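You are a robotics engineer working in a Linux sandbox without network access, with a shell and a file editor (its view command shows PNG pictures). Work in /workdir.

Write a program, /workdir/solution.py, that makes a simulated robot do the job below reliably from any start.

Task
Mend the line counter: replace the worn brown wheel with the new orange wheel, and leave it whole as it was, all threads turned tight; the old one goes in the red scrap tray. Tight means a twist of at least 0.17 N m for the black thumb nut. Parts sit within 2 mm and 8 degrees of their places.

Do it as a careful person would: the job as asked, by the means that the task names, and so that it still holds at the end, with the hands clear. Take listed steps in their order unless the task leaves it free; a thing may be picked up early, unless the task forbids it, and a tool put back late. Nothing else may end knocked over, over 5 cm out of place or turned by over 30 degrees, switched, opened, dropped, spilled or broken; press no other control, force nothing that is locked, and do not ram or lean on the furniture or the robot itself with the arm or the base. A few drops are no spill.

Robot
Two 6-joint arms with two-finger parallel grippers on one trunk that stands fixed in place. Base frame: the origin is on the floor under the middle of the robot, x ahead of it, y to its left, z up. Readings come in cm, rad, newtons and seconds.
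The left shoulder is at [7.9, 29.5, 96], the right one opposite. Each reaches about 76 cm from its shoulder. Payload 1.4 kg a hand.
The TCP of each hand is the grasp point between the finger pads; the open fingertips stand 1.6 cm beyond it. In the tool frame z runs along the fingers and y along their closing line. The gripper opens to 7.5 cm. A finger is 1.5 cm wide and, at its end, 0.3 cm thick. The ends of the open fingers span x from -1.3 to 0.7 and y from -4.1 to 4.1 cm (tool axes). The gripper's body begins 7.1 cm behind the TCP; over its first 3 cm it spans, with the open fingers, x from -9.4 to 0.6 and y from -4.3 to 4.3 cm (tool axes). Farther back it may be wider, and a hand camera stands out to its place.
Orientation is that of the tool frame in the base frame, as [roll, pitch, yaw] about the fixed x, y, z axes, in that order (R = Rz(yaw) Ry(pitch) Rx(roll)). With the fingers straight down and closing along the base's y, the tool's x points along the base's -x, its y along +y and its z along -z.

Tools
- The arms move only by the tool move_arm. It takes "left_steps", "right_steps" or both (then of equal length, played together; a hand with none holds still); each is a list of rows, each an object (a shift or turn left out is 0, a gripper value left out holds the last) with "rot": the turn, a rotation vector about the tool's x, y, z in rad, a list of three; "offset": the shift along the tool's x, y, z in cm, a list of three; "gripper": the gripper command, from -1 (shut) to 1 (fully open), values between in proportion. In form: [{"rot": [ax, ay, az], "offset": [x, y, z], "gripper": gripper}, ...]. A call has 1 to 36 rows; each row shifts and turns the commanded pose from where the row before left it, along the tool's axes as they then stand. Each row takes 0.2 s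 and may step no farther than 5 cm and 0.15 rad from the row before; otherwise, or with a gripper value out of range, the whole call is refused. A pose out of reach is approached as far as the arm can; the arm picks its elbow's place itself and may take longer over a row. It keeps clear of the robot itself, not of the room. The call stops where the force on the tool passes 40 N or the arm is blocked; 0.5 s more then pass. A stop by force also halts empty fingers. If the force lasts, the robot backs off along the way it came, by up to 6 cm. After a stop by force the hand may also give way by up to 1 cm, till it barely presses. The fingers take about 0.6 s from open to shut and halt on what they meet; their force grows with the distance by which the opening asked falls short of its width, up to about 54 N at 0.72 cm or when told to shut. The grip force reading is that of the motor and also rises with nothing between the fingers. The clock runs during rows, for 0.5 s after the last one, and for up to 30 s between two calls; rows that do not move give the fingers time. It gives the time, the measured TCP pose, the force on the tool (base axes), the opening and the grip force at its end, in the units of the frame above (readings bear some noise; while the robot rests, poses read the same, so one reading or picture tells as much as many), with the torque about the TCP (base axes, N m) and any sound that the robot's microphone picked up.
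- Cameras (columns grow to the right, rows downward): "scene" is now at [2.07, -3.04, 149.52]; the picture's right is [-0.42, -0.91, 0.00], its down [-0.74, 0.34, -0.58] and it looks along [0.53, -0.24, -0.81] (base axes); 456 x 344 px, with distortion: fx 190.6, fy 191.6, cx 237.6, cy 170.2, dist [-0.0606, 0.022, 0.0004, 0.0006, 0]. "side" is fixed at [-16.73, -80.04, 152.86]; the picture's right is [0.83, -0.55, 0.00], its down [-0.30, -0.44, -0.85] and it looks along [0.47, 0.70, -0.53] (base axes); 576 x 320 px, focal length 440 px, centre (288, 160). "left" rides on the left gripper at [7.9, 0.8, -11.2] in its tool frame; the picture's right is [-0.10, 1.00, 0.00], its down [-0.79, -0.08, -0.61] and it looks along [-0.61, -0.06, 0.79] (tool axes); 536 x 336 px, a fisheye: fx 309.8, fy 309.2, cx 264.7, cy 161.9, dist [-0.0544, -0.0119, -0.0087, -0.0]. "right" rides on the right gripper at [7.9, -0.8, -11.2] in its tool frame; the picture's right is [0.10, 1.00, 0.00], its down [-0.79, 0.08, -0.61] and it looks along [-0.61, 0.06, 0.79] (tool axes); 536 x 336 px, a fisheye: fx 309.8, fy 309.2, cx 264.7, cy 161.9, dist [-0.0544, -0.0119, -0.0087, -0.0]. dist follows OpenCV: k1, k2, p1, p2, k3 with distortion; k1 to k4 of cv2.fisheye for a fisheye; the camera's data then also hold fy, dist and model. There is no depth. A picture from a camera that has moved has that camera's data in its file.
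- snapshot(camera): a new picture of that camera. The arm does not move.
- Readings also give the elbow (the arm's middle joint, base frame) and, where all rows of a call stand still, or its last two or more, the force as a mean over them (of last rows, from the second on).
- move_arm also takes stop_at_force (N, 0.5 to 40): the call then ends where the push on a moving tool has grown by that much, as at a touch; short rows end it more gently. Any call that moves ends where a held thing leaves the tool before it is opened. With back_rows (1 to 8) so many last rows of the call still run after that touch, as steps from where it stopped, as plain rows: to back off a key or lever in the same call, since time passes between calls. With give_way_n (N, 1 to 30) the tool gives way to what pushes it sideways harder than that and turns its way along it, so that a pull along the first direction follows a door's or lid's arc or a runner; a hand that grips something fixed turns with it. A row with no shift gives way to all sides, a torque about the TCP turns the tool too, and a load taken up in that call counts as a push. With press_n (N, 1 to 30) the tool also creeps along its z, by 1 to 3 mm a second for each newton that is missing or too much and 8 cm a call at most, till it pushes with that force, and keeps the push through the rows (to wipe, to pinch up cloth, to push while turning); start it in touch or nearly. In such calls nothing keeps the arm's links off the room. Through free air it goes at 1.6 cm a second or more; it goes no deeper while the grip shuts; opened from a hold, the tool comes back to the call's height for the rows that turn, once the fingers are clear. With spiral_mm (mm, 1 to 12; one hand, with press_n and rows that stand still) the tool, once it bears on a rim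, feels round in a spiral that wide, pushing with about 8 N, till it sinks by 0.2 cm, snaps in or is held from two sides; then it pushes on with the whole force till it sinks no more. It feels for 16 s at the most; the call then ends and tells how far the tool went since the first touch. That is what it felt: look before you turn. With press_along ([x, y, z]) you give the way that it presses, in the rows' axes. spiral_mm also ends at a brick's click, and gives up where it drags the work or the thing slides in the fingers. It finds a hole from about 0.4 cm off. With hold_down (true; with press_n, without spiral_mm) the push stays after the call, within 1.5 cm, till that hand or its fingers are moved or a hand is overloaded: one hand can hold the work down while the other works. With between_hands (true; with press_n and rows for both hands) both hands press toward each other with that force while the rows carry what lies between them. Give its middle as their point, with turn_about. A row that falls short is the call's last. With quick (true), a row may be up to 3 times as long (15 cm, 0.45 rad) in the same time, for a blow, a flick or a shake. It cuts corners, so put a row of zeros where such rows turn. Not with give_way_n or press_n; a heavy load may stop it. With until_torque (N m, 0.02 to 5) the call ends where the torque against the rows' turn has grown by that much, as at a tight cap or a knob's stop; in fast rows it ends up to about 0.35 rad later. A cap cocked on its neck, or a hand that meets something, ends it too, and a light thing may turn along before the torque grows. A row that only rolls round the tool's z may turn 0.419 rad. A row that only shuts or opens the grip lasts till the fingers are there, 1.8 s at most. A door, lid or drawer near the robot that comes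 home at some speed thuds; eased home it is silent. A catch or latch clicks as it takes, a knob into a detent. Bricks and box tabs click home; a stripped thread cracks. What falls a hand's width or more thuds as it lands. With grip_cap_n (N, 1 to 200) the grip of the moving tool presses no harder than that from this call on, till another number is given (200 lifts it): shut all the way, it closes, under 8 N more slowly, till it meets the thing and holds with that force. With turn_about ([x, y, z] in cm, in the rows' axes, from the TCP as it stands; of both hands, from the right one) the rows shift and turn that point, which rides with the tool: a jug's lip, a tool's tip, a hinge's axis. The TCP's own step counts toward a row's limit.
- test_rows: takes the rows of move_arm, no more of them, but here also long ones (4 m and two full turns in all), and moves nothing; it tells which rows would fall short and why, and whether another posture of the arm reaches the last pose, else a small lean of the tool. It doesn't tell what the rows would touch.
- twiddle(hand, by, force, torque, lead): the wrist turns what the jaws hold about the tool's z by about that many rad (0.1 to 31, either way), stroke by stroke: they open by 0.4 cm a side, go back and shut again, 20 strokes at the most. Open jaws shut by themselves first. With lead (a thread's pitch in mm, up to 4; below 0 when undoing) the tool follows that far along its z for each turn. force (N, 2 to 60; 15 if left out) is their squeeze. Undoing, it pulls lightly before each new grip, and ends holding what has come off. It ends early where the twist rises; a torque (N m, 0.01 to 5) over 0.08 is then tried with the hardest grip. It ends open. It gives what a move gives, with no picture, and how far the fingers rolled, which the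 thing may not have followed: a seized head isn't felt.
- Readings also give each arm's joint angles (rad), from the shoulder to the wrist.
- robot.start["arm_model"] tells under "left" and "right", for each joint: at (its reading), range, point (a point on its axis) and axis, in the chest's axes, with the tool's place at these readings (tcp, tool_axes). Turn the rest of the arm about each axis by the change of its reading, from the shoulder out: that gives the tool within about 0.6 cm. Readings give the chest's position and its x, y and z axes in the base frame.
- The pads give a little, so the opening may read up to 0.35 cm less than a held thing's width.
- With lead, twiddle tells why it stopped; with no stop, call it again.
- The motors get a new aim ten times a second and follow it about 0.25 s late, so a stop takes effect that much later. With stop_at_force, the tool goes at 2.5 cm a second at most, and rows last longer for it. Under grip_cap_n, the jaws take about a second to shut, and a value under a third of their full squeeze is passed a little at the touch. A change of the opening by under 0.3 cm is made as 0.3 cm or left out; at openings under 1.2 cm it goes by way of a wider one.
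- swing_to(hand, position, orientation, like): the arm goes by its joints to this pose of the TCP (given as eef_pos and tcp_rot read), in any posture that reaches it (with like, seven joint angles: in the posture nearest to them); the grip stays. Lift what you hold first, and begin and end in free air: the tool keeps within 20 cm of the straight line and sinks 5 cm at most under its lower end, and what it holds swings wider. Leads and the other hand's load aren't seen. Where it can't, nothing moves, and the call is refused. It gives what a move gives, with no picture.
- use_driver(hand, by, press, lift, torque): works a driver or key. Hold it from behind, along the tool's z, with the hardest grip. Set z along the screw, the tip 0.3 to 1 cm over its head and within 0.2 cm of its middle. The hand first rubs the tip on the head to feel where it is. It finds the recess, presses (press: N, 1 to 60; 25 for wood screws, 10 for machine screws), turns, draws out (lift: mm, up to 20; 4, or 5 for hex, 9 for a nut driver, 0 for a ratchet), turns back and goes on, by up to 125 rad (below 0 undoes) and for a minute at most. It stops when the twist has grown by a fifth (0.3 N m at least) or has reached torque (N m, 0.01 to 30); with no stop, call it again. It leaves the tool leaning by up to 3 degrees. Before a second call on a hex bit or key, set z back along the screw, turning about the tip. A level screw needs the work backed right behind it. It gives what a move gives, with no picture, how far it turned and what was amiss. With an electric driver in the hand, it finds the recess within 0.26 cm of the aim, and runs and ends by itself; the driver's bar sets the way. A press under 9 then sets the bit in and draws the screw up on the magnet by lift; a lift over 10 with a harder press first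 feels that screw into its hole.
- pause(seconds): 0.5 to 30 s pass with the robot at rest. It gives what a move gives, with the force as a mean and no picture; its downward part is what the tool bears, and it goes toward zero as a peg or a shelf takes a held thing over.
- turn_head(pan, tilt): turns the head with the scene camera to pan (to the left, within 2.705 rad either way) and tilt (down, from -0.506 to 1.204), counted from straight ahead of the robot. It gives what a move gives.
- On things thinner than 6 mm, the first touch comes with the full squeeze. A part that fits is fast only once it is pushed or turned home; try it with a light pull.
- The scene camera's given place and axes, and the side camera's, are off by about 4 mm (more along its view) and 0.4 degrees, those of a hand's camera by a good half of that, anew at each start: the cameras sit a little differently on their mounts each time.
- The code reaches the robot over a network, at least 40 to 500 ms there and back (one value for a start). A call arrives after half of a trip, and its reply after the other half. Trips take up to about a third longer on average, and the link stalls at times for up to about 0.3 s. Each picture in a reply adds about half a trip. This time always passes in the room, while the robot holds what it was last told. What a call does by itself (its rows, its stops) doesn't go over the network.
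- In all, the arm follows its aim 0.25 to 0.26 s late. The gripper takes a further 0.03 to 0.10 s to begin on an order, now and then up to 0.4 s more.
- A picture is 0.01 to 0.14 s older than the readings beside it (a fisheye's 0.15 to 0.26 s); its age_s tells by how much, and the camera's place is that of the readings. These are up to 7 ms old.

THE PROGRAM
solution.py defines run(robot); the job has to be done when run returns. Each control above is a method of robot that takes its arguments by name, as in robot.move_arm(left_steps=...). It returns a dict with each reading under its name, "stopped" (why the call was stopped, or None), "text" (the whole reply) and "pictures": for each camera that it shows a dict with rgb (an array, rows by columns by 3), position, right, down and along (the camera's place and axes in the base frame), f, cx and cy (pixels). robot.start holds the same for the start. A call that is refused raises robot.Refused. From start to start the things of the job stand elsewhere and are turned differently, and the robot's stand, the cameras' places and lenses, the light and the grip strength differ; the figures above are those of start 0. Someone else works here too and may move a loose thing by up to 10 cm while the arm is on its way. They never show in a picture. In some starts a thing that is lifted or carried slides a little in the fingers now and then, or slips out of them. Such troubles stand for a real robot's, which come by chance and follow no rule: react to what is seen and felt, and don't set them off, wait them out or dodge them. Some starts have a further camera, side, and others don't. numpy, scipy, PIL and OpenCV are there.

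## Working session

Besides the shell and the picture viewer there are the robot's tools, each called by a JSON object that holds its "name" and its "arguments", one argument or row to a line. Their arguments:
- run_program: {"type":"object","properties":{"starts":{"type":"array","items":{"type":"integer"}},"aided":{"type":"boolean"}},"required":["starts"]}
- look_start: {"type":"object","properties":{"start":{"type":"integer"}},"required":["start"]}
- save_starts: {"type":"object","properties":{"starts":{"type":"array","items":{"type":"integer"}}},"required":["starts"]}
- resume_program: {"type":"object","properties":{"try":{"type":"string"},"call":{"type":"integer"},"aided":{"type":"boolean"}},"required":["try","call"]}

Start 0 reads:
time: 0.0
left_eef_pos: [33.35, 21.14, 98.71]
left_tcp_rot: [-3.14, 0.003, 3.141]
left_contact_force: [-0.1, -0.5, 0.2]
left_moment: [-0.03, -0.02, 0.03]
left_finger_gap: 7.5
left_gripper_force: 0.0
left_joint angles: [0.271, 0.216, 0.0, 1.555, 1.365, 1.571, 0.271]
left_elbow: [13.39, 27.91, 121.8]
right_eef_pos: [26.05, -8.17, 98.72]
right_tcp_rot: [-3.14, 0.005, -3.138]
right_contact_force: [-0.7, 0.3, 0.2]
right_moment: [-0.04, -0.02, 0.0]
right_finger_gap: 7.5
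right_gripper_force: 0.0
right_joint angles: [0.731, 0.211, 0.0, 1.56, 1.367, 1.574, 0.728]
right_elbow: [11.6, -24.99, 121.79]
chest position: [-0.01, -0.0, 95.98]
chest axes: [[1.0, -0.0004, 0.0], [0.0004, 1.0, 0.0], [0.0, 0.0, 1.0]]
head pan, tilt: [-0.428, 0.953]
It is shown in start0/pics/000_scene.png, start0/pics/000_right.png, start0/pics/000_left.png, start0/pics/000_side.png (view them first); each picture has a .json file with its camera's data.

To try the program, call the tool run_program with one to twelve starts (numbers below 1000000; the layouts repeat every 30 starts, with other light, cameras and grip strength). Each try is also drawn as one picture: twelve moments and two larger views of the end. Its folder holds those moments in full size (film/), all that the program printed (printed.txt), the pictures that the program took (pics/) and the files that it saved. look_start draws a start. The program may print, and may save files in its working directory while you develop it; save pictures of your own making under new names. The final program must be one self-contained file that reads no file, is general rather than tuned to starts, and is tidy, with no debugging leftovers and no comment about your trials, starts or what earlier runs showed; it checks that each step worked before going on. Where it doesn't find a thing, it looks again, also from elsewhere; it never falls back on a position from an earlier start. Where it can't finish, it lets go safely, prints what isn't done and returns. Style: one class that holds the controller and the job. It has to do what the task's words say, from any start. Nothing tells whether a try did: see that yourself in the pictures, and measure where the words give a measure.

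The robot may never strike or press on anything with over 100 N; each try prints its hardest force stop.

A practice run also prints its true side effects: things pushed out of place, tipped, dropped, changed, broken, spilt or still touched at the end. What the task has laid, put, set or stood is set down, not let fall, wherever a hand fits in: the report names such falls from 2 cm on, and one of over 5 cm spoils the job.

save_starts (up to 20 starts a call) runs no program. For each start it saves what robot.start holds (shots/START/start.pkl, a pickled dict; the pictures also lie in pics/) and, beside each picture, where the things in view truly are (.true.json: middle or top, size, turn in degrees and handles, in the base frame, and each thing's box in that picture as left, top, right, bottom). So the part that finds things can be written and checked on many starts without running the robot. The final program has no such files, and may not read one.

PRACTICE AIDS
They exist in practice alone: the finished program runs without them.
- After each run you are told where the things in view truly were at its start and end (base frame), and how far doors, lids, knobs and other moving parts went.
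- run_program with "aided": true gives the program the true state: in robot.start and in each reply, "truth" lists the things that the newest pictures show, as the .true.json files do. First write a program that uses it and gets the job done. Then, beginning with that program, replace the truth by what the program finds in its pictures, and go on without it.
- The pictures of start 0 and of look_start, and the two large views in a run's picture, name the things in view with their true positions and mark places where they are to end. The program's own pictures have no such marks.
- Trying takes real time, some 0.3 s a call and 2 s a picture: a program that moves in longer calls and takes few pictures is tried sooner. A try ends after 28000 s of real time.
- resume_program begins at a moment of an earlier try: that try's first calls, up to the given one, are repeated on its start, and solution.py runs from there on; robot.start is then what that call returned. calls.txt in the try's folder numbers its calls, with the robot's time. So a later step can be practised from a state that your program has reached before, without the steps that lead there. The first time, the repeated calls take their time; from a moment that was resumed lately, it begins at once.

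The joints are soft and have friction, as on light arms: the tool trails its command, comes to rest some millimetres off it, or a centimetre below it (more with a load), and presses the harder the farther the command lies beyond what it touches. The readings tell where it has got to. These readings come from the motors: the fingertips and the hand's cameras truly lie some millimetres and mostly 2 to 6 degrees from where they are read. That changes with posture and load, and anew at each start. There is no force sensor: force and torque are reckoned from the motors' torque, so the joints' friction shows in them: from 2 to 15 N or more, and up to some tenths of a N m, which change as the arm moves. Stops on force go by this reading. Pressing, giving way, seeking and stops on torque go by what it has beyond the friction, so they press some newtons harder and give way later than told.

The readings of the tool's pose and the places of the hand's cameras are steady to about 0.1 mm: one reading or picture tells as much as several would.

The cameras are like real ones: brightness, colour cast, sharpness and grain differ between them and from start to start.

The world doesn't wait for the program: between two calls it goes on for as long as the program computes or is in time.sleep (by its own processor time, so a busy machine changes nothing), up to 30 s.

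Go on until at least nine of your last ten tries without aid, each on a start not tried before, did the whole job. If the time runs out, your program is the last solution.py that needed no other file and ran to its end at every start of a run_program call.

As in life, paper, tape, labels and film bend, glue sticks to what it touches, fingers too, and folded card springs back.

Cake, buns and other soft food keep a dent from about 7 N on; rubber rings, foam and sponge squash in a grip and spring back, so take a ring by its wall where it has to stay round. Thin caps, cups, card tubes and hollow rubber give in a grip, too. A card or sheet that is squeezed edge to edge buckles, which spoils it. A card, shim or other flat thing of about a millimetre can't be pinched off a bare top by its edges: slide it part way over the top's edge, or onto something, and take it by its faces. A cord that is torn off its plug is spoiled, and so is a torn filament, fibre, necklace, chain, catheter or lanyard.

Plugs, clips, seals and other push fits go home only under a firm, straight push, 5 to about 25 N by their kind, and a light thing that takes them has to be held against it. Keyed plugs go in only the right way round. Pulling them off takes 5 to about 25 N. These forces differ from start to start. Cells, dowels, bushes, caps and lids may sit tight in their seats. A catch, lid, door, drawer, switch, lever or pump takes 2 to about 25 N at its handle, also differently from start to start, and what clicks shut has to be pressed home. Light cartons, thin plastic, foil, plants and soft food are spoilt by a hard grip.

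```bash
cd /workdir; ls -laR . | head -50; for f in start0/pics/*.json; do echo $f; cat $f; echo; done; nproc; free -g; python3 -V
```

```text
.:
total 16
drwxr-xr-x  4 agent agent 4096 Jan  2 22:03 .
drwxr-xr-x 22 root  root  4096 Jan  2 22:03 ..
drwxr-xr-x  2 agent agent 4096 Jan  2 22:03 pics
drwxr-xr-x  3 agent agent 4096 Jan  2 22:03 start0

./pics:
total 8
drwxr-xr-x 2 agent agent 4096 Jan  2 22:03 .
drwxr-xr-x 4 agent agent 4096 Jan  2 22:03 ..

./start0:
total 12
drwxr-xr-x 3 agent agent 4096 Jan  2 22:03 .
drwxr-xr-x 4 agent agent 4096 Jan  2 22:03 ..
drwxr-xr-x 2 agent agent 4096 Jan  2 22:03 pics

./start0/pics:
total 1068
drwxr-xr-x 2 agent agent   4096 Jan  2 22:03 .
drwxr-xr-x 3 agent agent   4096 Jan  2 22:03 ..
-rw-r--r-- 1 agent agent    272 Jan  1  1970 000_left.json
-rw-r--r-- 1 agent agent 228148 Jan  1  1970 000_left.png
-rw-r--r-- 1 agent agent    273 Jan  1  1970 000_right.json
-rw-r--r-- 1 agent agent 261999 Jan  1  1970 000_right.png
-rw-r--r-- 1 agent agent    272 Jan  1  1970 000_scene.json
-rw-r--r-- 1 agent agent 230968 Jan  1  1970 000_scene.png
-rw-r--r-- 1 agent agent    197 Jan  1  1970 000_side.json
-rw-r--r-- 1 agent agent 342484 Jan  1  1970 000_side.png
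start0/pics/000_left.json
{"position": [25.37, 21.96, 109.79], "right": [0.098, 0.9952, -0.0009], "down": [0.7844, -0.0767, 0.6156], "along": [0.6126, -0.061, -0.7881], "f": 309.8, "cx": 264.7, "cy": 161.9, "fy": 309.2, "dist": [-0.0544, -0.0119, -0.0087, -0.0], "model": "fisheye", "age_s": 0.207}
start0/pics/000_right.json
{"position": [18.09, -8.97, 109.79], "right": [-0.1006, 0.9949, -0.0013], "down": [0.7835, 0.0801, 0.6162], "along": [0.6132, 0.0611, -0.7876], "f": 309.8, "cx": 264.7, "cy": 161.9, "fy": 309.2, "dist": [-0.0544, -0.0119, -0.0087, -0.0], "model": "fisheye", "age_s": 0.225}
start0/pics/000_scene.json
{"position": [2.07, -3.04, 149.52], "right": [-0.4153, -0.9097, 0.0], "down": [-0.7414, 0.3385, -0.5794], "along": [0.5271, -0.2406, -0.815], "f": 190.6, "cx": 237.6, "cy": 170.2, "fy": 191.6, "dist": [-0.0606, 0.022, 0.0004, 0.0006, 0], "model": "radial", "age_s": 0.036}
start0/pics/000_side.json
{"position": [-16.73, -80.04, 152.86], "right": [0.8326, -0.5538, 0.0], "down": [-0.2957, -0.4445, -0.8455], "along": [0.4683, 0.704, -0.5339], "f": 439.6, "cx": 288.0, "cy": 160.0, "age_s": 0.041}
2
               total        used        free      shared  buff/cache   available
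Mem:               3           0           3           0           0           3
Swap:              0           0           0
Python 3.13.15
```

View /workdir/start0/pics/000_scene.png

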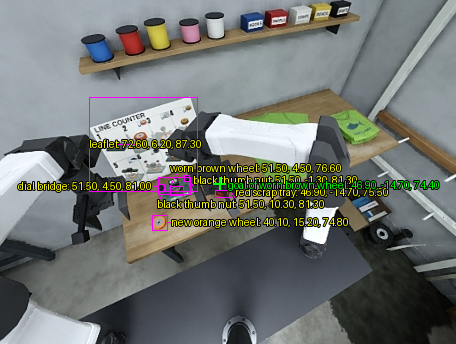

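View /workdir/start0/pics/000_right.png

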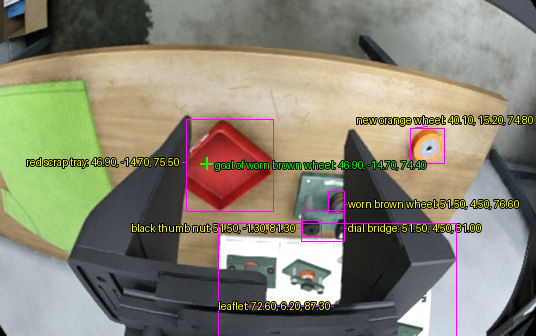

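View /workdir/start0/pics/000_left.png

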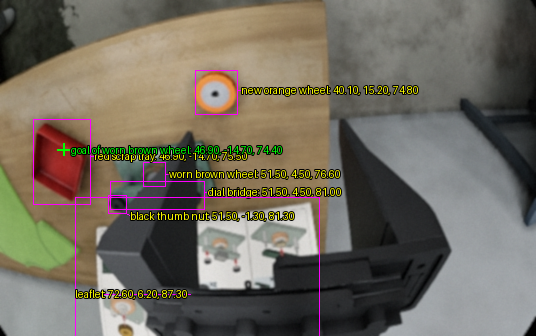

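View /workdir/start0/pics/000_side.png

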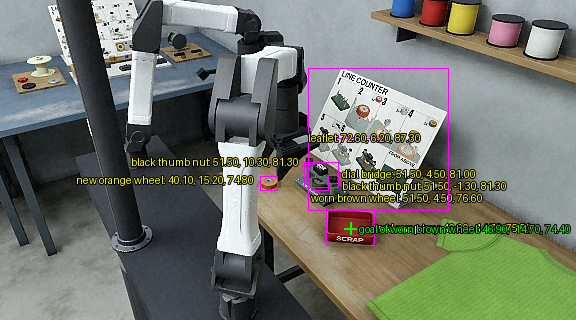

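{"name": "save_starts", "arguments": {
  "starts": [0,1,2,3,4,5,6,7,8,9,10,11,12,13,14,15,16,17,18,19]
}}

```text
shots/0: start.pkl, pics/000_scene.true.json, pics/000_right.true.json, pics/000_left.true.json, pics/000_side.true.json
shots/1: start.pkl, pics/000_scene.true.json, pics/000_right.true.json, pics/000_left.true.json, pics/000_side.true.json
shots/2: start.pkl, pics/000_scene.true.json, pics/000_right.true.json, pics/000_left.true.json, pics/000_side.true.json
shots/3: start.pkl, pics/000_scene.true.json, pics/000_right.true.json, pics/000_left.true.json, pics/000_side.true.json
shots/4: start.pkl, pics/000_scene.true.json, pics/000_right.true.json, pics/000_left.true.json, pics/000_side.true.json
shots/5: start.pkl, pics/000_scene.true.json, pics/000_right.true.json, pics/000_left.true.json, pics/000_side.true.json
shots/6: start.pkl, pics/000_scene.true.json, pics/000_right.true.json, pics/000_left.true.json, pics/000_side.true.json
shots/7: start.pkl, pics/000_scene.true.json, pics/000_right.true.json, pics/000_left.true.json, pics/000_side.true.json
shots/8: start.pkl, pics/000_scene.true.json, pics/000_right.true.json, pics/000_left.true.json, pics/000_side.true.json
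shots/9: start.pkl, pics/000_scene.true.json, pics/000_right.true.json, pics/000_left.true.json, pics/000_side.true.json
shots/10: start.pkl, pics/000_scene.true.json, pics/000_right.true.json, pics/000_left.true.json, pics/000_side.true.json
shots/11: start.pkl, pics/000_scene.true.json, pics/000_right.true.json, pics/000_left.true.json, pics/000_side.true.json
shots/12: start.pkl, pics/000_scene.true.json, pics/000_right.true.json, pics/000_left.true.json, pics/000_side.true.json
shots/13: start.pkl, pics/000_scene.true.json, pics/000_right.true.json, pics/000_left.true.json, pics/000_side.true.json
shots/14: start.pkl, pics/000_scene.true.json, pics/000_right.true.json, pics/000_left.true.json, pics/000_side.true.json
shots/15: start.pkl, pics/000_scene.true.json, pics/000_right.true.json, pics/000_left.true.json, pics/000_side.true.json
shots/16: start.pkl, pics/000_scene.true.json, pics/000_right.true.json, pics/000_left.true.json, pics/000_side.true.json
shots/17: start.pkl, pics/000_scene.true.json, pics/000_right.true.json, pics/000_left.true.json, pics/000_side.true.json
shots/18: start.pkl, pics/000_scene.true.json, pics/000_right.true.json, pics/000_left.true.json, pics/000_side.true.json
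shots/19: start.pkl, pics/000_scene.true.json, pics/000_right.true.json, pics/000_left.true.json, pics/000_side.true.json
```

```bash
cd /workdir; ls shots/0/pics shots/1/pics; cat shots/0/pics/000_scene.true.json; echo; cat shots/0/pics/000_right.true.json; echo; python3 -c "
import pickle,pprint
d=pickle.load(open('shots/0/start.pkl','rb'))
for k,v in d.items():
    if k=='pictures':
        for c,p in v.items(): print(c,{a:(b if a!='rgb' else b.shape) for a,b in p.items()})
    else: print(k,repr(v))
"; pip list 2>/dev/null
```

```text
shots/0/pics:
000_left.json
000_left.png
000_left.true.json
000_right.json
000_right.png
000_right.true.json
000_scene.json
000_scene.png
000_scene.true.json
000_side.json
000_side.png
000_side.true.json

shots/1/pics:
000_left.json
000_left.png
000_left.true.json
000_right.json
000_right.png
000_right.true.json
000_scene.json
000_scene.png
000_scene.true.json
000_side.json
000_side.png
000_side.true.json
{"time_s": 0.0, "things": [{"name": "new orange wheel", "centre": [40.1, 15.2, 74.8], "size": [5.2, 5.2, 1.6], "yaw": -14.0, "tilt": 0, "foot_top_z": [74.0, 75.6], "box": [152, 215, 167, 230]}, {"name": "dial bridge", "centre": [51.5, 4.5, 81.0], "size": [14.0, 3.0, 2.8], "yaw": -90.0, "tilt": 0, "foot_top_z": [79.6, 82.4], "box": [158, 177, 190, 194]}, {"name": "black thumb nut", "centre": [51.5, 10.3, 81.3], "size": [2.5, 2.5, 1.4], "yaw": -90.0, "tilt": 0, "foot_top_z": [80.6, 82.0], "box": [157, 184, 164, 191]}, {"name": "black thumb nut", "centre": [51.5, -1.3, 81.3], "size": [2.5, 2.5, 1.4], "yaw": -90.0, "tilt": 0, "foot_top_z": [80.6, 82.0], "box": [184, 175, 189, 181]}, {"name": "worn brown wheel", "centre": [51.5, 4.5, 76.6], "size": [5.2, 5.2, 1.6], "yaw": -90.0, "tilt": 0, "foot_top_z": [75.8, 77.4], "box": [170, 186, 183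, 195]}, {"name": "scrap tray", "top": [46.9, -14.7, 74.4], "size": [11.4, 9.4], "yaw": -41.0}, {"name": "red scrap tray", "centre": [46.9, -14.7, 75.5], "size": [12.0, 10.0, 3.0], "yaw": -41.0, "tilt": 0, "foot_top_z": [74.0, 77.0], "box": [215, 190, 231, 197]}, {"name": "leaflet", "centre": [72.6, 6.2, 87.3], "size": [42.0, 19.3, 26.5], "yaw": -87.0, "tilt": 0, "foot_top_z": [74.0, 100.5], "box": [89, 97, 197, 191]}]}
{"time_s": 0.0, "things": [{"name": "new orange wheel", "centre": [40.1, 15.2, 74.8], "size": [5.2, 5.2, 1.6], "yaw": -14.0, "tilt": 0, "foot_top_z": [74.0, 75.6], "box": [410, 128, 444, 163]}, {"name": "dial bridge", "centre": [51.5, 4.5, 81.0], "size": [14.0, 3.0, 2.8], "yaw": -90.0, "tilt": 0, "foot_top_z": [79.6, 82.4], "box": [301, 210, 344, 241]}, {"name": "black thumb nut", "centre": [51.5, 10.3, 81.3], "size": [2.5, 2.5, 1.4], "yaw": -90.0, "tilt": 0, "foot_top_z": [80.6, 82.0]}, {"name": "black thumb nut", "centre": [51.5, -1.3, 81.3], "size": [2.5, 2.5, 1.4], "yaw": -90.0, "tilt": 0, "foot_top_z": [80.6, 82.0], "box": [302, 220, 321, 236]}, {"name": "worn brown wheel", "centre": [51.5, 4.5, 76.6], "size": [5.2, 5.2, 1.6], "yaw": -90.0, "tilt": 0, "foot_top_z": [75.8, 77.4], "box": [328, 191, 344, 213]}, {"name": "scrap tray", "top": [46.9, -14.7, 74.4], "size": [11.4, 9.4], "yaw": -41.0}, {"name": "red scrap tray", "centre": [46.9, -14.7, 75.5], "size": [12.0, 10.0, 3.0], "yaw": -41.0, "tilt": 0, "foot_top_z": [74.0, 77.0], "box": [186, 119, 273, 211]}, {"name": "leaflet", "centre": [72.6, 6.2, 87.3], "size": [42.0, 19.3, 26.5], "yaw": -87.0, "tilt": 0, "foot_top_z": [74.0, 100.5], "box": [218, 223, 456, 393]}]}
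stopped None
text 'time: 0.0\nleft_eef_pos: [33.35, 21.14, 98.71]\nleft_tcp_rot: [-3.14, 0.003, 3.141]\nleft_contact_force: [-0.1, -0.5, 0.2]\nleft_moment: [-0.03, -0.02, 0.03]\nleft_finger_gap: 7.5\nleft_gripper_force: 0.0\nleft_joint angles: [0.271, 0.216, 0.0, 1.555, 1.365, 1.571, 0.271]\nleft_elbow: [13.39, 27.91, 121.8]\nright_eef_pos: [26.05, -8.17, 98.72]\nright_tcp_rot: [-3.14, 0.005, -3.138]\nright_contact_force: [-0.7, 0.3, 0.2]\nright_moment: [-0.04, -0.02, 0.0]\nright_finger_gap: 7.5\nright_gripper_force: 0.0\nright_joint angles: [0.731, 0.211, 0.0, 1.56, 1.367, 1.574, 0.728]\nright_elbow: [11.6, -24.99, 121.79]\nchest position: [-0.01, -0.0, 95.98]\nchest axes: [[1.0, -0.0004, 0.0], [0.0004, 1.0, 0.0], [0.0, 0.0, 1.0]]\nhead pan, tilt: [-0.428, 0.953]'
time 0.0
left_eef_pos [33.35, 21.14, 98.71]
left_tcp_rot [-3.14, 0.003, 3.141]
left_contact_force [-0.1, -0.5, 0.2]
left_moment [-0.03, -0.02, 0.03]
left_finger_gap 7.5
left_gripper_force 0.0
left_joint angles [0.271, 0.216, 0.0, 1.555, 1.365, 1.571, 0.271]
left_elbow [13.39, 27.91, 121.8]
right_eef_pos [26.05, -8.17, 98.72]
right_tcp_rot [-3.14, 0.005, -3.138]
right_contact_force [-0.7, 0.3, 0.2]
right_moment [-0.04, -0.02, 0.0]
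right_finger_gap 7.5
right_gripper_force 0.0
right_joint angles [0.731, 0.211, 0.0, 1.56, 1.367, 1.574, 0.728]
right_elbow [11.6, -24.99, 121.79]
chest position [-0.01, -0.0, 95.98]
chest axes [[1.0, -0.0004, 0.0], [0.0004, 1.0, 0.0], [0.0, 0.0, 1.0]]
head pan, tilt [-0.428, 0.953]
scene {'position': array([  2.07,  -3.04, 149.52]), 'right': array([-0.4153, -0.9097,  0.    ]), 'down': array([-0.7414,  0.3385, -0.5794]), 'along': array([ 0.5271, -0.2406, -0.815 ]), 'f': 190.6, 'cx': 237.6, 'cy': 170.2, 'fy': 191.6, 'dist': array([-0.0606,  0.022 ,  0.0004,  0.0006,  0.    ]), 'model': 'radial', 'age_s': 0.036, 'rgb': (344, 456, 3)}
right {'position': array([ 18.09,  -8.97, 109.79]), 'right': array([-0.1006,  0.9949, -0.0013]), 'down': array([0.7835, 0.0801, 0.6162]), 'along': array([ 0.6132,  0.0611, -0.7876]), 'f': 309.8, 'cx': 264.7, 'cy': 161.9, 'fy': 309.2, 'dist': array([-0.0544, -0.0119, -0.0087, -0.    ]), 'model': 'fisheye', 'age_s': 0.225, 'rgb': (336, 536, 3)}
left {'position': array([ 25.37,  21.96, 109.79]), 'right': array([ 9.800e-02,  9.952e-01, -9.000e-04]), 'down': array([ 0.7844, -0.0767,  0.6156]), 'along': array([ 0.6126, -0.061 , -0.7881]), 'f': 309.8, 'cx': 264.7, 'cy': 161.9, 'fy': 309.2, 'dist': array([-0.0544, -0.0119, -0.0087, -0.    ]), 'model': 'fisheye', 'age_s': 0.207, 'rgb': (336, 536, 3)}
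side {'position': array([-16.73, -80.04, 152.86]), 'right': array([ 0.8326, -0.5538,  0.    ]), 'down': array([-0.2957, -0.4445, -0.8455]), 'along': array([ 0.4683,  0.704 , -0.5339]), 'f': 439.6, 'cx': 288.0, 'cy': 160.0, 'age_s': 0.041, 'rgb': (320, 576, 3)}
arm_model {'left': {'at': [0.27122, 0.21642, 0.00017, 1.55579, 1.36572, 1.5701, 0.2714], 'range': [[-2.58309, 3.01942], [-1.53589, 2.05949], [0.0, 0.0], [0.03491, 3.05433], [-1.53589, 1.53589], [0.03491, 3.10669], [-2.05949, 2.05949]], 'point': [[6.0, 30.0, -4.09], [7.93, 29.46, 0.0], [7.93, 29.46, 0.0], [13.39, 27.94, 25.78], [37.67, 21.19, 26.76], [41.51, 20.13, 19.37], [37.71, 21.18, 15.83]], 'axis': [[0.0, 0.0, -1.0], [0.2679, 0.9635, 0.0], [0.0, 0.0, 0.0], [0.2679, 0.9635, 0.0], [0.2679, 0.9635, 0.0], [0.9635, -0.2679, 0.0036], [-0.0033, 0.0017, 1.0]], 'slides': [False, False, False, False, False, False, False], 'tcp': [33.35, 21.16, 2.72], 'tool_axes': [[-1.0, -0.0002, -0.0033], [-0.0002, 1.0, -0.0017], [0.0033, -0.0017, -1.0]]}, 'right': {'at': [0.73147, 0.21188, 0.0, 1.56085, 1.36642, 1.57481, 0.72763], 'range': [[-2.58309, 3.01942], [-1.53589, 2.05949], [0.0, 0.0], [0.03491, 3.05433], [-1.53589, 1.53589], [0.03491, 3.10669], [-2.05949, 2.05949]], 'point': [[6.0, -30.0, -4.09], [7.49, -28.66, 0.0], [7.49, -28.66, 0.0], [11.62, -24.95, 25.81], [30.38, -8.12, 26.77], [33.33, -5.47, 19.38], [30.41, -8.11, 15.84]], 'axis': [[0.0, 0.0, 1.0], [-0.668, 0.7442, 0.0], [0.0, 0.0, 0.0], [-0.668, 0.7442, 0.0], [-0.668, 0.7442, 0.0], [-0.7442, -0.668, -0.0024], [0.0045, -0.0014, -1.0]], 'slides': [False, False, False, False, False, False, False], 'tcp': [26.07, -8.15, 2.72], 'tool_axes': [[-1.0, -0.0039, -0.0045], [-0.0039, 1.0, -0.0015], [0.0045, -0.0014, -1.0]]}}
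```

{"name": "save_starts", "arguments": {
  "starts": [20,21,22,23,24,25,26,27,28,29]
}}

```text
shots/20: start.pkl, pics/000_scene.true.json, pics/000_right.true.json, pics/000_left.true.json, pics/000_side.true.json
shots/21: start.pkl, pics/000_scene.true.json, pics/000_right.true.json, pics/000_left.true.json, pics/000_side.true.json
shots/22: start.pkl, pics/000_scene.true.json, pics/000_right.true.json, pics/000_left.true.json, pics/000_side.true.json
shots/23: start.pkl, pics/000_scene.true.json, pics/000_right.true.json, pics/000_left.true.json, pics/000_side.true.json
shots/24: start.pkl, pics/000_scene.true.json, pics/000_right.true.json, pics/000_left.true.json, pics/000_side.true.json
shots/25: start.pkl, pics/000_scene.true.json, pics/000_right.true.json, pics/000_left.true.json, pics/000_side.true.json
shots/26: start.pkl, pics/000_scene.true.json, pics/000_right.true.json, pics/000_left.true.json, pics/000_side.true.json
shots/27: start.pkl, pics/000_scene.true.json, pics/000_right.true.json, pics/000_left.true.json, pics/000_side.true.json
shots/28: start.pkl, pics/000_scene.true.json, pics/000_right.true.json, pics/000_left.true.json, pics/000_side.true.json
shots/29: start.pkl, pics/000_scene.true.json, pics/000_right.true.json, pics/000_left.true.json, pics/000_side.true.json
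```

```bash
cd /workdir; pip list 2>/dev/null; python3 -c "
import cv2,scipy,numpy;print(cv2.__version__,scipy.__version__,numpy.__version__)"; which gcc g++ cc; cat > show_truth.py <<'E'
import json,glob,pickle
for s in range(30):
    th={}
    for f in sorted(glob.glob(f'shots/{s}/pics/*.true.json')):
        for t in json.load(open(f))['things']:
            th[(t['name'],tuple(t.get('centre',t.get('top'))))]=t
    d=pickle.load(open(f'shots/{s}/start.pkl','rb'))
    print('==',s,d['left_eef_pos'],d['right_eef_pos'],d['chest position'],d['head pan, tilt'],{c:(p['rgb'].shape[:2],round(p['f'])) for c,p in d['pictures'].items()})
    print('   ',' | '.join(f"{k[0].split()[-2] if k[0]!='leaflet' else 'leaf'} {k[1]} {t['size']} {t['yaw']}" for k,t in th.items() if k[0]!='scrap tray'))
E
python3 show_truth.py
```

```text
4.12.0 1.16.1 2.3.5
== 0 [33.35, 21.14, 98.71] [26.05, -8.17, 98.72] [-0.01, -0.0, 95.98] [-0.428, 0.953] {'scene': ((344, 456), 191), 'right': ((336, 536), 310), 'left': ((336, 536), 310), 'side': ((320, 576), 440)}
    orange (40.1, 15.2, 74.8) [5.2, 5.2, 1.6] -14.0 | dial (51.5, 4.5, 81.0) [14.0, 3.0, 2.8] -90.0 | thumb (51.5, 10.3, 81.3) [2.5, 2.5, 1.4] -90.0 | thumb (51.5, -1.3, 81.3) [2.5, 2.5, 1.4] -90.0 | brown (51.5, 4.5, 76.6) [5.2, 5.2, 1.6] -90.0 | scrap (46.9, -14.7, 75.5) [12.0, 10.0, 3.0] -41.0 | leaf (72.6, 6.2, 87.3) [42.0, 19.3, 26.5] -87.0
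== 1 [30.38, 13.55, 98.75] [29.53, -15.35, 98.78] [0.03, 0.0, 95.99] [-0.122, 1.065] {'scene': ((344, 456), 230), 'right': ((336, 536), 310), 'left': ((336, 536), 310), 'side': ((320, 576), 440)}
    orange (41.1, 19.4, 74.8) [5.2, 5.2, 1.6] 95.0 | dial (46.5, -0.5, 81.0) [14.0, 3.0, 2.8] -90.0 | thumb (46.5, 5.3, 81.3) [2.5, 2.5, 1.4] -90.0 | thumb (46.5, -6.3, 81.3) [2.5, 2.5, 1.4] -90.0 | brown (46.5, -0.5, 76.6) [5.2, 5.2, 1.6] -90.0 | scrap (42.2, -18.7, 75.5) [12.0, 10.0, 3.0] -18.0 | leaf (70.3, -5.3, 87.3) [42.0, 19.3, 26.5] -91.0
== 2 [31.69, 23.34, 98.74] [31.16, -11.69, 98.75] [-0.03, 0.01, 96.01] [-0.143, 0.97] {'scene': ((344, 456), 190), 'right': ((336, 536), 310), 'left': ((336, 536), 310), 'side': ((320, 576), 440)}
    orange (55.8, 5.1, 74.8) [5.2, 5.2, 1.6] 122.0 | counter (46.5, 9.5, 78.9) [3.0, 3.0, 1.0] -90.0 | dial (46.5, 9.5, 81.0) [14.0, 3.0, 2.8] -90.0 | thumb (46.5, 15.3, 81.3) [2.5, 2.5, 1.4] -90.0 | thumb (46.5, 3.7, 81.3) [2.5, 2.5, 1.4] -90.0 | brown (46.5, 9.5, 76.6) [5.2, 5.2, 1.6] -90.0 | scrap (47.1, -10.5, 75.5) [12.0, 10.0, 3.0] 65.0
== 3 [29.59, 15.3, 98.76] [31.1, -11.65, 98.82] [0.01, 0.0, 96.01] [-0.063, 1.061] {'scene': ((344, 456), 212), 'right': ((336, 536), 310), 'left': ((336, 536), 310), 'side': ((320, 576), 440)}
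    orange (37.8, 15.2, 74.8) [5.2, 5.2, 1.6] -96.0 | dial (46.5, 4.5, 81.0) [14.0, 3.0, 2.8] -90.0 | thumb (46.5, 10.3, 81.3) [2.5, 2.5, 1.4] -90.0 | thumb (46.5, -1.3, 81.3) [2.5, 2.5, 1.4] -90.0 | brown (46.5, 4.5, 76.6) [5.2, 5.2, 1.6] -90.0 | scrap (39.4, -10.8, 75.5) [12.0, 10.0, 3.0] -98.0 | leaf (65.6, 3.0, 87.3) [42.0, 19.3, 26.5] -75.0
== 4 [29.97, 14.62, 98.75] [30.09, -14.06, 98.66] [0.01, 0.02, 95.99] [-0.134, 1.066] {'scene': ((344, 456), 257), 'right': ((336, 536), 310), 'left': ((336, 536), 310), 'side': ((320, 576), 440)}
    orange (36.8, 15.1, 74.8) [5.2, 5.2, 1.6] -99.0 | dial (46.5, -0.5, 81.0) [14.0, 3.0, 2.8] -90.0 | thumb (46.5, 5.3, 81.3) [2.5, 2.5, 1.4] -90.0 | thumb (46.5, -6.3, 81.3) [2.5, 2.5, 1.4] -90.0 | brown (46.5, -0.5, 76.6) [5.2, 5.2, 1.6] -90.0 | scrap (45.4, -20.9, 75.5) [12.0, 10.0, 3.0] -95.0 | leaf (64.7, 0.2, 87.3) [42.0, 19.3, 26.5] -82.0
== 5 [26.42, 6.65, 98.84] [28.98, -16.42, 98.79] [-0.0, -0.0, 95.99] [-0.232, 0.965] {'scene': ((344, 456), 192), 'right': ((336, 536), 310), 'left': ((336, 536), 310), 'side': ((320, 576), 366)}
    orange (51.4, 5.2, 74.8) [5.2, 5.2, 1.6] -15.0 | counter (51.5, -10.5, 78.9) [3.0, 3.0, 1.0] -90.0 | dial (51.5, -10.5, 81.0) [14.0, 3.0, 2.8] -90.0 | thumb (51.5, -4.7, 81.3) [2.5, 2.5, 1.4] -90.0 | thumb (51.5, -16.3, 81.3) [2.5, 2.5, 1.4] -90.0 | brown (51.5, -10.5, 76.6) [5.2, 5.2, 1.6] -90.0 | scrap (48.3, -29.0, 75.5) [12.0, 10.0, 3.0] -136.0
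== 6 [29.32, 15.72, 98.71] [26.19, -8.0, 98.73] [-0.0, -0.02, 96.01] [0.061, 1.033] {'scene': ((344, 456), 196), 'right': ((336, 536), 310), 'left': ((336, 536), 310), 'side': ((320, 576), 440)}
    orange (33.1, 10.8, 74.8) [5.2, 5.2, 1.6] 26.0 | counter (47.4, 4.2, 78.9) [3.0, 3.0, 1.0] -45.0 | dial (47.4, 4.2, 81.0) [14.0, 3.0, 2.8] -45.0 | thumb (43.3, 8.3, 81.3) [2.5, 2.5, 1.4] -45.0 | thumb (51.5, 0.1, 81.3) [2.5, 2.5, 1.4] -45.0 | brown (47.4, 4.2, 76.6) [5.2, 5.2, 1.6] -45.0 | leaf (62.4, 18.5, 87.3) [42.0, 19.3, 26.5] -44.0 | scrap (62.6, -9.0, 75.5) [12.0, 10.0, 3.0] -142.0
== 7 [30.46, 13.67, 98.79] [31.39, -11.56, 98.76] [0.0, -0.01, 96.0] [0.07, 1.073] {'scene': ((344, 456), 204), 'right': ((336, 536), 310), 'left': ((336, 536), 310), 'side': ((320, 576), 437)}
    orange (53.9, 11.6, 74.8) [5.2, 5.2, 1.6] -29.0 | dial (46.5, -0.5, 81.0) [14.0, 3.0, 2.8] -90.0 | thumb (46.5, 5.3, 81.3) [2.5, 2.5, 1.4] -90.0 | thumb (46.5, -6.3, 81.3) [2.5, 2.5, 1.4] -90.0 | brown (46.5, -0.5, 76.6) [5.2, 5.2, 1.6] -90.0 | scrap (39.5, -14.1, 75.5) [12.0, 10.0, 3.0] -56.0 | leaf (71.4, -6.6, 87.3) [42.0, 19.3, 26.5] -90.0
== 8 [30.9, 12.59, 98.79] [30.77, -13.89, 98.97] [0.01, -0.01, 96.0] [-0.084, 1.004] {'scene': ((344, 456), 249), 'right': ((336, 536), 310), 'left': ((336, 536), 310), 'side': ((320, 576), 413)}
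    orange (49.1, 17.4, 74.8) [5.2, 5.2, 1.6] 150.0 | counter (46.5, -0.5, 78.9) [3.0, 3.0, 1.0] -90.0 | dial (46.5, -0.5, 81.0) [14.0, 3.0, 2.8] -90.0 | thumb (46.5, 5.3, 81.3) [2.5, 2.5, 1.4] -90.0 | thumb (46.5, -6.3, 81.3) [2.5, 2.5, 1.4] -90.0 | brown (46.5, -0.5, 76.6) [5.2, 5.2, 1.6] -90.0 | scrap (47.1, -19.3, 75.5) [12.0, 10.0, 3.0] 2.0 | leaf (67.7, -1.5, 87.3) [42.0, 19.3, 26.5] -88.0
== 9 [26.46, 6.61, 98.82] [32.26, -22.65, 101.57] [-0.01, 0.02, 95.99] [-0.187, 1.031] {'scene': ((344, 456), 230), 'right': ((336, 536), 310), 'left': ((336, 536), 310), 'side': ((320, 576), 388)}
    orange (44.9, 4.4, 74.8) [5.2, 5.2, 1.6] 79.0 | dial (46.5, -10.5, 81.0) [14.0, 3.0, 2.8] -90.0 | thumb (46.5, -4.7, 81.3) [2.5, 2.5, 1.4] -90.0 | thumb (46.5, -16.3, 81.3) [2.5, 2.5, 1.4] -90.0 | brown (46.5, -10.5, 76.6) [5.2, 5.2, 1.6] -90.0 | scrap (41.0, -31.0, 75.5) [12.0, 10.0, 3.0] -72.0 | leaf (67.9, -17.3, 87.3) [42.0, 19.3, 26.5] -97.0
== 10 [32.11, 22.77, 98.71] [27.15, -3.47, 98.77] [-0.01, -0.0, 96.01] [0.487, 0.941] {'scene': ((344, 456), 199), 'right': ((336, 536), 310), 'left': ((336, 536), 310), 'side': ((320, 576), 440)}
    orange (32.0, 9.4, 74.8) [5.2, 5.2, 1.6] -103.0 | counter (46.5, 9.5, 78.9) [3.0, 3.0, 1.0] -90.0 | dial (46.5, 9.5, 81.0) [14.0, 3.0, 2.8] -90.0 | thumb (46.5, 15.3, 81.3) [2.5, 2.5, 1.4] -90.0 | thumb (46.5, 3.7, 81.3) [2.5, 2.5, 1.4] -90.0 | brown (46.5, 9.5, 76.6) [5.2, 5.2, 1.6] -90.0 | scrap (37.3, -4.2, 75.5) [12.0, 10.0, 3.0] -68.0 | leaf (71.8, 11.3, 87.3) [42.0, 19.3, 26.5] -93.0
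== 11 [28.71, 16.92, 98.67] [26.15, -8.12, 98.75] [0.0, 0.01, 96.0] [0.094, 1.054] {'scene': ((344, 456), 219), 'right': ((336, 536), 310), 'left': ((336, 536), 310), 'side': ((320, 576), 437)}
    orange (48.5, 24.0, 74.8) [5.2, 5.2, 1.6] -101.0 | counter (46.5, 4.5, 78.9) [3.0, 3.0, 1.0] -90.0 | dial (46.5, 4.5, 81.0) [14.0, 3.0, 2.8] -90.0 | thumb (46.5, 10.3, 81.3) [2.5, 2.5, 1.4] -90.0 | thumb (46.5, -1.3, 81.3) [2.5, 2.5, 1.4] -90.0 | brown (46.5, 4.5, 76.6) [5.2, 5.2, 1.6] -90.0 | scrap (42.2, -13.7, 75.5) [12.0, 10.0, 3.0] -105.0 | leaf (65.5, -3.2, 87.3) [42.0, 19.3, 26.5] -88.0
== 12 [26.2, 8.07, 98.74] [27.69, -18.55, 103.17] [-0.0, -0.02, 95.99] [-0.234, 1.054] {'scene': ((344, 456), 210), 'right': ((336, 536), 310), 'left': ((336, 536), 310), 'side': ((320, 576), 404)}
    orange (36.7, -6.8, 74.8) [5.2, 5.2, 1.6] -64.0 | dial (46.5, -5.5, 81.0) [14.0, 3.0, 2.8] -90.0 | thumb (46.5, 0.3, 81.3) [2.5, 2.5, 1.4] -90.0 | thumb (46.5, -11.3, 81.3) [2.5, 2.5, 1.4] -90.0 | brown (46.5, -5.5, 76.6) [5.2, 5.2, 1.6] -90.0 | scrap (38.5, -25.3, 75.5) [12.0, 10.0, 3.0] -106.0
== 13 [28.8, 17.01, 98.72] [26.98, -3.66, 98.82] [-0.01, 0.01, 96.01] [0.044, 1.004] {'scene': ((344, 456), 184), 'right': ((336, 536), 310), 'left': ((336, 536), 310), 'side': ((320, 576), 382)}
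    orange (44.1, 25.3, 74.8) [5.2, 5.2, 1.6] -27.0 | counter (51.5, 9.5, 78.9) [3.0, 3.0, 1.0] -90.0 | dial (51.5, 9.5, 81.0) [14.0, 3.0, 2.8] -90.0 | thumb (51.5, 15.3, 81.3) [2.5, 2.5, 1.4] -90.0 | thumb (51.5, 3.7, 81.3) [2.5, 2.5, 1.4] -90.0 | brown (51.5, 9.5, 76.6) [5.2, 5.2, 1.6] -90.0 | scrap (47.8, -8.3, 75.5) [12.0, 10.0, 3.0] 108.0
== 14 [33.5, 20.89, 98.75] [26.17, -8.02, 98.75] [0.01, -0.0, 96.0] [0.159, 1.018] {'scene': ((344, 456), 237), 'right': ((336, 536), 310), 'left': ((336, 536), 310), 'side': ((320, 576), 416)}
    orange (41.8, 19.6, 74.8) [5.2, 5.2, 1.6] 150.0 | counter (51.5, 4.5, 78.9) [3.0, 3.0, 1.0] -90.0 | dial (51.5, 4.5, 81.0) [14.0, 3.0, 2.8] -90.0 | thumb (51.5, 10.3, 81.3) [2.5, 2.5, 1.4] -90.0 | thumb (51.5, -1.3, 81.3) [2.5, 2.5, 1.4] -90.0 | brown (51.5, 4.5, 76.6) [5.2, 5.2, 1.6] -90.0 | scrap (49.6, -13.2, 75.5) [12.0, 10.0, 3.0] 178.0
== 15 [26.15, 7.58, 98.8] [33.24, -21.15, 98.73] [0.01, -0.01, 96.01] [-0.169, 1.061] {'scene': ((344, 456), 234), 'right': ((336, 536), 310), 'left': ((336, 536), 310), 'side': ((320, 576), 440)}
    orange (54.5, -1.1, 74.8) [5.2, 5.2, 1.6] -47.0 | counter (46.5, -10.5, 78.9) [3.0, 3.0, 1.0] -90.0 | dial (46.5, -10.5, 81.0) [14.0, 3.0, 2.8] -90.0 | thumb (46.5, -4.7, 81.3) [2.5, 2.5, 1.4] -90.0 | thumb (46.5, -16.3, 81.3) [2.5, 2.5, 1.4] -90.0 | brown (46.5, -10.5, 76.6) [5.2, 5.2, 1.6] -90.0 | scrap (35.2, -12.9, 75.5) [12.0, 10.0, 3.0] 96.0 | leaf (72.0, -12.7, 87.3) [42.0, 19.3, 26.5] -93.0
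== 16 [25.68, 9.64, 101.73] [26.3, -7.56, 98.8] [-0.02, -0.02, 96.01] [-0.052, 1.021] {'scene': ((344, 456), 240), 'right': ((336, 536), 310), 'left': ((336, 536), 310), 'side': ((320, 576), 440)}
    orange (39.9, 1.1, 74.8) [5.2, 5.2, 1.6] -147.0 | counter (51.5, 4.5, 78.9) [3.0, 3.0, 1.0] -90.0 | dial (51.5, 4.5, 81.0) [14.0, 3.0, 2.8] -90.0 | thumb (51.5, 10.3, 81.3) [2.5, 2.5, 1.4] -90.0 | thumb (51.5, -1.3, 81.3) [2.5, 2.5, 1.4] -90.0 | brown (51.5, 4.5, 76.6) [5.2, 5.2, 1.6] -90.0 | scrap (45.3, -12.7, 75.5) [12.0, 10.0, 3.0] -104.0
== 17 [26.13, 8.39, 98.76] [30.0, -14.52, 101.64] [0.0, 0.01, 95.98] [-0.436, 0.963] {'scene': ((344, 456), 222), 'right': ((336, 536), 310), 'left': ((336, 536), 310), 'side': ((320, 576), 440)}
    orange (55.2, 3.7, 74.8) [5.2, 5.2, 1.6] 106.0 | counter (46.5, -0.5, 78.9) [3.0, 3.0, 1.0] -90.0 | dial (46.5, -0.5, 81.0) [14.0, 3.0, 2.8] -90.0 | thumb (46.5, 5.3, 81.3) [2.5, 2.5, 1.4] -90.0 | thumb (46.5, -6.3, 81.3) [2.5, 2.5, 1.4] -90.0 | brown (46.5, -0.5, 76.6) [5.2, 5.2, 1.6] -90.0 | scrap (38.8, -17.1, 75.5) [12.0, 10.0, 3.0] -98.0
== 18 [29.83, 14.75, 101.04] [25.82, -8.62, 98.76] [0.0, 0.01, 96.01] [-0.239, 1.084] {'scene': ((344, 456), 220), 'right': ((336, 536), 310), 'left': ((336, 536), 310), 'side': ((320, 576), 440)}
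    orange (39.2, 9.4, 74.8) [5.2, 5.2, 1.6] -21.0 | counter (46.5, -0.5, 78.9) [3.0, 3.0, 1.0] -90.0 | dial (46.5, -0.5, 81.0) [14.0, 3.0, 2.8] -90.0 | thumb (46.5, 5.3, 81.3) [2.5, 2.5, 1.4] -90.0 | thumb (46.5, -6.3, 81.3) [2.5, 2.5, 1.4] -90.0 | brown (46.5, -0.5, 76.6) [5.2, 5.2, 1.6] -90.0 | scrap (37.8, -13.8, 75.5) [12.0, 10.0, 3.0] -62.0
== 19 [33.08, 21.21, 98.75] [30.17, -13.27, 98.78] [-0.0, 0.01, 96.01] [-0.089, 1.058] {'scene': ((344, 456), 215), 'right': ((336, 536), 310), 'left': ((336, 536), 310), 'side': ((320, 576), 379)}
    orange (39.9, 20.4, 74.8) [5.2, 5.2, 1.6] 42.0 | dial (51.5, 4.5, 81.0) [14.0, 3.0, 2.8] -90.0 | thumb (51.5, 10.3, 81.3) [2.5, 2.5, 1.4] -90.0 | thumb (51.5, -1.3, 81.3) [2.5, 2.5, 1.4] -90.0 | brown (51.5, 4.5, 76.6) [5.2, 5.2, 1.6] -90.0 | scrap (49.4, -16.9, 75.5) [12.0, 10.0, 3.0] -96.0
== 20 [28.83, 16.73, 103.11] [25.68, -8.84, 101.42] [-0.0, -0.0, 96.0] [0.003, 1.044] {'scene': ((344, 456), 218), 'right': ((336, 536), 310), 'left': ((336, 536), 310), 'side': ((320, 576), 404)}
    orange (56.9, 24.7, 74.8) [5.2, 5.2, 1.6] 73.0 | dial (46.5, 4.5, 81.0) [14.0, 3.0, 2.8] -90.0 | thumb (46.5, 10.3, 81.3) [2.5, 2.5, 1.4] -90.0 | thumb (46.5, -1.3, 81.3) [2.5, 2.5, 1.4] -90.0 | brown (46.5, 4.5, 76.6) [5.2, 5.2, 1.6] -90.0 | scrap (39.8, -13.4, 75.5) [12.0, 10.0, 3.0] 120.0
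== 21 [28.92, 16.81, 98.7] [26.47, -8.28, 102.72] [0.01, 0.0, 95.99] [-0.176, 1.084] {'scene': ((344, 456), 208), 'right': ((336, 536), 310), 'left': ((336, 536), 310), 'side': ((320, 576), 435)}
    orange (34.7, 2.4, 74.8) [5.2, 5.2, 1.6] 91.0 | dial (46.5, 4.5, 81.0) [14.0, 3.0, 2.8] -90.0 | thumb (46.5, 10.3, 81.3) [2.5, 2.5, 1.4] -90.0 | thumb (46.5, -1.3, 81.3) [2.5, 2.5, 1.4] -90.0 | brown (46.5, 4.5, 76.6) [5.2, 5.2, 1.6] -90.0 | scrap (45.6, -15.5, 75.5) [12.0, 10.0, 3.0] -96.0 | leaf (67.5, 1.7, 87.3) [42.0, 19.3, 26.5] -97.0
== 22 [29.72, 14.87, 98.79] [26.11, -8.15, 98.7] [0.01, -0.01, 96.0] [0.07, 1.077] {'scene': ((344, 456), 198), 'right': ((336, 536), 310), 'left': ((336, 536), 310), 'side': ((320, 576), 404)}
    orange (55.4, 15.7, 74.8) [5.2, 5.2, 1.6] -60.0 | counter (46.5, 4.5, 78.9) [3.0, 3.0, 1.0] -90.0 | dial (46.5, 4.5, 81.0) [14.0, 3.0, 2.8] -90.0 | thumb (46.5, 10.3, 81.3) [2.5, 2.5, 1.4] -90.0 | thumb (46.5, -1.3, 81.3) [2.5, 2.5, 1.4] -90.0 | brown (46.5, 4.5, 76.6) [5.2, 5.2, 1.6] -90.0 | scrap (34.0, -10.8, 75.5) [12.0, 10.0, 3.0] -81.0
== 23 [31.18, 11.43, 98.83] [29.72, -14.86, 101.77] [0.0, 0.01, 96.0] [-0.106, 1.063] {'scene': ((344, 456), 223), 'right': ((336, 536), 310), 'left': ((336, 536), 310), 'side': ((320, 576), 429)}
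    orange (35.1, -2.4, 74.8) [5.2, 5.2, 1.6] -47.0 | counter (46.5, -5.5, 78.9) [3.0, 3.0, 1.0] -90.0 | dial (46.5, -5.5, 81.0) [14.0, 3.0, 2.8] -90.0 | thumb (46.5, 0.3, 81.3) [2.5, 2.5, 1.4] -90.0 | thumb (46.5, -11.3, 81.3) [2.5, 2.5, 1.4] -90.0 | brown (46.5, -5.5, 76.6) [5.2, 5.2, 1.6] -90.0 | scrap (42.5, -20.0, 75.5) [12.0, 10.0, 3.0] -105.0 | leaf (66.4, -7.7, 87.3) [42.0, 19.3, 26.5] -77.0
== 24 [29.24, 15.89, 98.84] [29.71, -15.06, 98.78] [0.03, -0.01, 96.0] [-0.007, 1.068] {'scene': ((344, 456), 211), 'right': ((336, 536), 310), 'left': ((336, 536), 310), 'side': ((320, 576), 440)}
    orange (43.4, 12.5, 74.8) [5.2, 5.2, 1.6] 167.0 | dial (46.5, -0.5, 81.0) [14.0, 3.0, 2.8] -90.0 | thumb (46.5, 5.3, 81.3) [2.5, 2.5, 1.4] -90.0 | thumb (46.5, -6.3, 81.3) [2.5, 2.5, 1.4] -90.0 | brown (46.5, -0.5, 76.6) [5.2, 5.2, 1.6] -90.0 | scrap (37.7, -16.3, 75.5) [12.0, 10.0, 3.0] -116.0 | leaf (68.5, -0.1, 87.3) [42.0, 19.3, 26.5] -95.0
== 25 [29.85, 15.13, 101.1] [26.21, -7.89, 101.68] [-0.0, -0.01, 96.01] [-0.195, 1.072] {'scene': ((344, 456), 230), 'right': ((336, 536), 310), 'left': ((336, 536), 310), 'side': ((320, 576), 440)}
    orange (37.0, 6.2, 74.8) [5.2, 5.2, 1.6] 36.0 | counter (51.5, 4.5, 78.9) [3.0, 3.0, 1.0] -90.0 | dial (51.5, 4.5, 81.0) [14.0, 3.0, 2.8] -90.0 | thumb (51.5, 10.3, 81.3) [2.5, 2.5, 1.4] -90.0 | thumb (51.5, -1.3, 81.3) [2.5, 2.5, 1.4] -90.0 | brown (51.5, 4.5, 76.6) [5.2, 5.2, 1.6] -90.0 | scrap (44.2, -12.4, 75.5) [12.0, 10.0, 3.0] -56.0
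== 26 [26.52, 7.04, 98.74] [27.22, -19.28, 102.61] [0.02, -0.01, 95.99] [-0.072, 1.051] {'scene': ((344, 456), 194), 'right': ((336, 536), 310), 'left': ((336, 536), 310), 'side': ((320, 576), 391)}
    orange (38.2, 9.5, 74.8) [5.2, 5.2, 1.6] -121.0 | counter (46.5, -5.5, 78.9) [3.0, 3.0, 1.0] -90.0 | dial (46.5, -5.5, 81.0) [14.0, 3.0, 2.8] -90.0 | thumb (46.5, 0.3, 81.3) [2.5, 2.5, 1.4] -90.0 | thumb (46.5, -11.3, 81.3) [2.5, 2.5, 1.4] -90.0 | brown (46.5, -5.5, 76.6) [5.2, 5.2, 1.6] -90.0 | scrap (43.7, -27.0, 75.5) [12.0, 10.0, 3.0] -79.0
== 27 [27.22, 3.53, 98.8] [28.61, -17.13, 98.73] [-0.01, -0.01, 96.0] [-0.595, 0.934] {'scene': ((344, 456), 189), 'right': ((336, 536), 310), 'left': ((336, 536), 310), 'side': ((320, 576), 440)}
    orange (53.5, -18.6, 74.8) [5.2, 5.2, 1.6] -151.0 | counter (46.5, -5.5, 78.9) [3.0, 3.0, 1.0] -90.0 | dial (46.5, -5.5, 81.0) [14.0, 3.0, 2.8] -90.0 | thumb (46.5, 0.3, 81.3) [2.5, 2.5, 1.4] -90.0 | thumb (46.5, -11.3, 81.3) [2.5, 2.5, 1.4] -90.0 | brown (46.5, -5.5, 76.6) [5.2, 5.2, 1.6] -90.0 | scrap (38.8, -20.1, 75.5) [12.0, 10.0, 3.0] -129.0
== 28 [26.79, 6.05, 98.83] [33.04, -21.55, 98.77] [-0.01, -0.0, 96.0] [-0.353, 1.023] {'scene': ((344, 456), 198), 'right': ((336, 536), 310), 'left': ((336, 536), 310), 'side': ((320, 576), 440)}
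    orange (47.6, 5.6, 74.8) [5.2, 5.2, 1.6] 44.0 | counter (51.5, -10.5, 78.9) [3.0, 3.0, 1.0] -90.0 | dial (51.5, -10.5, 81.0) [14.0, 3.0, 2.8] -90.0 | thumb (51.5, -4.7, 81.3) [2.5, 2.5, 1.4] -90.0 | thumb (51.5, -16.3, 81.3) [2.5, 2.5, 1.4] -90.0 | brown (51.5, -10.5, 76.6) [5.2, 5.2, 1.6] -90.0 | scrap (44.0, -28.7, 75.5) [12.0, 10.0, 3.0] -77.0 | leaf (74.1, -13.5, 87.3) [42.0, 19.3, 26.5] -91.0
== 29 [26.3, 7.72, 98.77] [29.41, -15.68, 98.77] [-0.0, 0.02, 95.99] [-0.208, 1.072] {'scene': ((344, 456), 218), 'right': ((336, 536), 310), 'left': ((336, 536), 310), 'side': ((320, 576), 440)}
    orange (35.3, 6.9, 74.8) [5.2, 5.2, 1.6] 176.0 | dial (46.5, -5.5, 81.0) [14.0, 3.0, 2.8] -90.0 | thumb (46.5, 0.3, 81.3) [2.5, 2.5, 1.4] -90.0 | thumb (46.5, -11.3, 81.3) [2.5, 2.5, 1.4] -90.0 | brown (46.5, -5.5, 76.6) [5.2, 5.2, 1.6] -90.0 | scrap (43.1, -21.4, 75.5) [12.0, 10.0, 3.0] 6.0 | leaf (70.6, -7.3, 87.3) [42.0, 19.3, 26.5] -90.0which: no gcc in (/usr/local/sbin:/usr/local/bin:/usr/sbin:/usr/bin:/sbin:/bin)
which: no g++ in (/usr/local/sbin:/usr/local/bin:/usr/sbin:/usr/bin:/sbin:/bin)
which: no cc in (/usr/local/sbin:/usr/local/bin:/usr/sbin:/usr/bin:/sbin:/bin)
```

```bash
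cd /workdir; cat shots/2/pics/*.true.json | tr '{' '\n' | grep -i counter; python3 - <<'E'
import cv2,numpy as np
def sheet(starts,cam,name,sc=1):
    ims=[cv2.imread(f'shots/{s}/pics/000_{cam}.png') for s in starts]
    rows=[np.hstack(ims[i:i+3]) for i in range(0,len(ims),3)]
    cv2.imwrite(name,np.vstack(rows))
sheet(range(9),'scene','/tmp/a.png')
sheet(range(9),'side','/tmp/b.png')
sheet(range(9),'left','/tmp/c.png')
E
```

```text
"name": "brass counter gear", "centre": [46.5, 9.5, 78.9], "size": [3.0, 3.0, 1.0], "yaw": -90.0, "tilt": 0, "foot_top_z": [78.4, 79.4]}, 
"name": "brass counter gear", "centre": [46.5, 9.5, 78.9], "size": [3.0, 3.0, 1.0], "yaw": -90.0, "tilt": 0, "foot_top_z": [78.4, 79.4], "box": [389, 154, 405, 159]}, 
"name": "brass counter gear", "centre": [46.5, 9.5, 78.9], "size": [3.0, 3.0, 1.0], "yaw": -90.0, "tilt": 0, "foot_top_z": [78.4, 79.4]}, 
"name": "brass counter gear", "centre": [46.5, 9.5, 78.9], "size": [3.0, 3.0, 1.0], "yaw": -90.0, "tilt": 0, "foot_top_z": [78.4, 79.4]}, 
```

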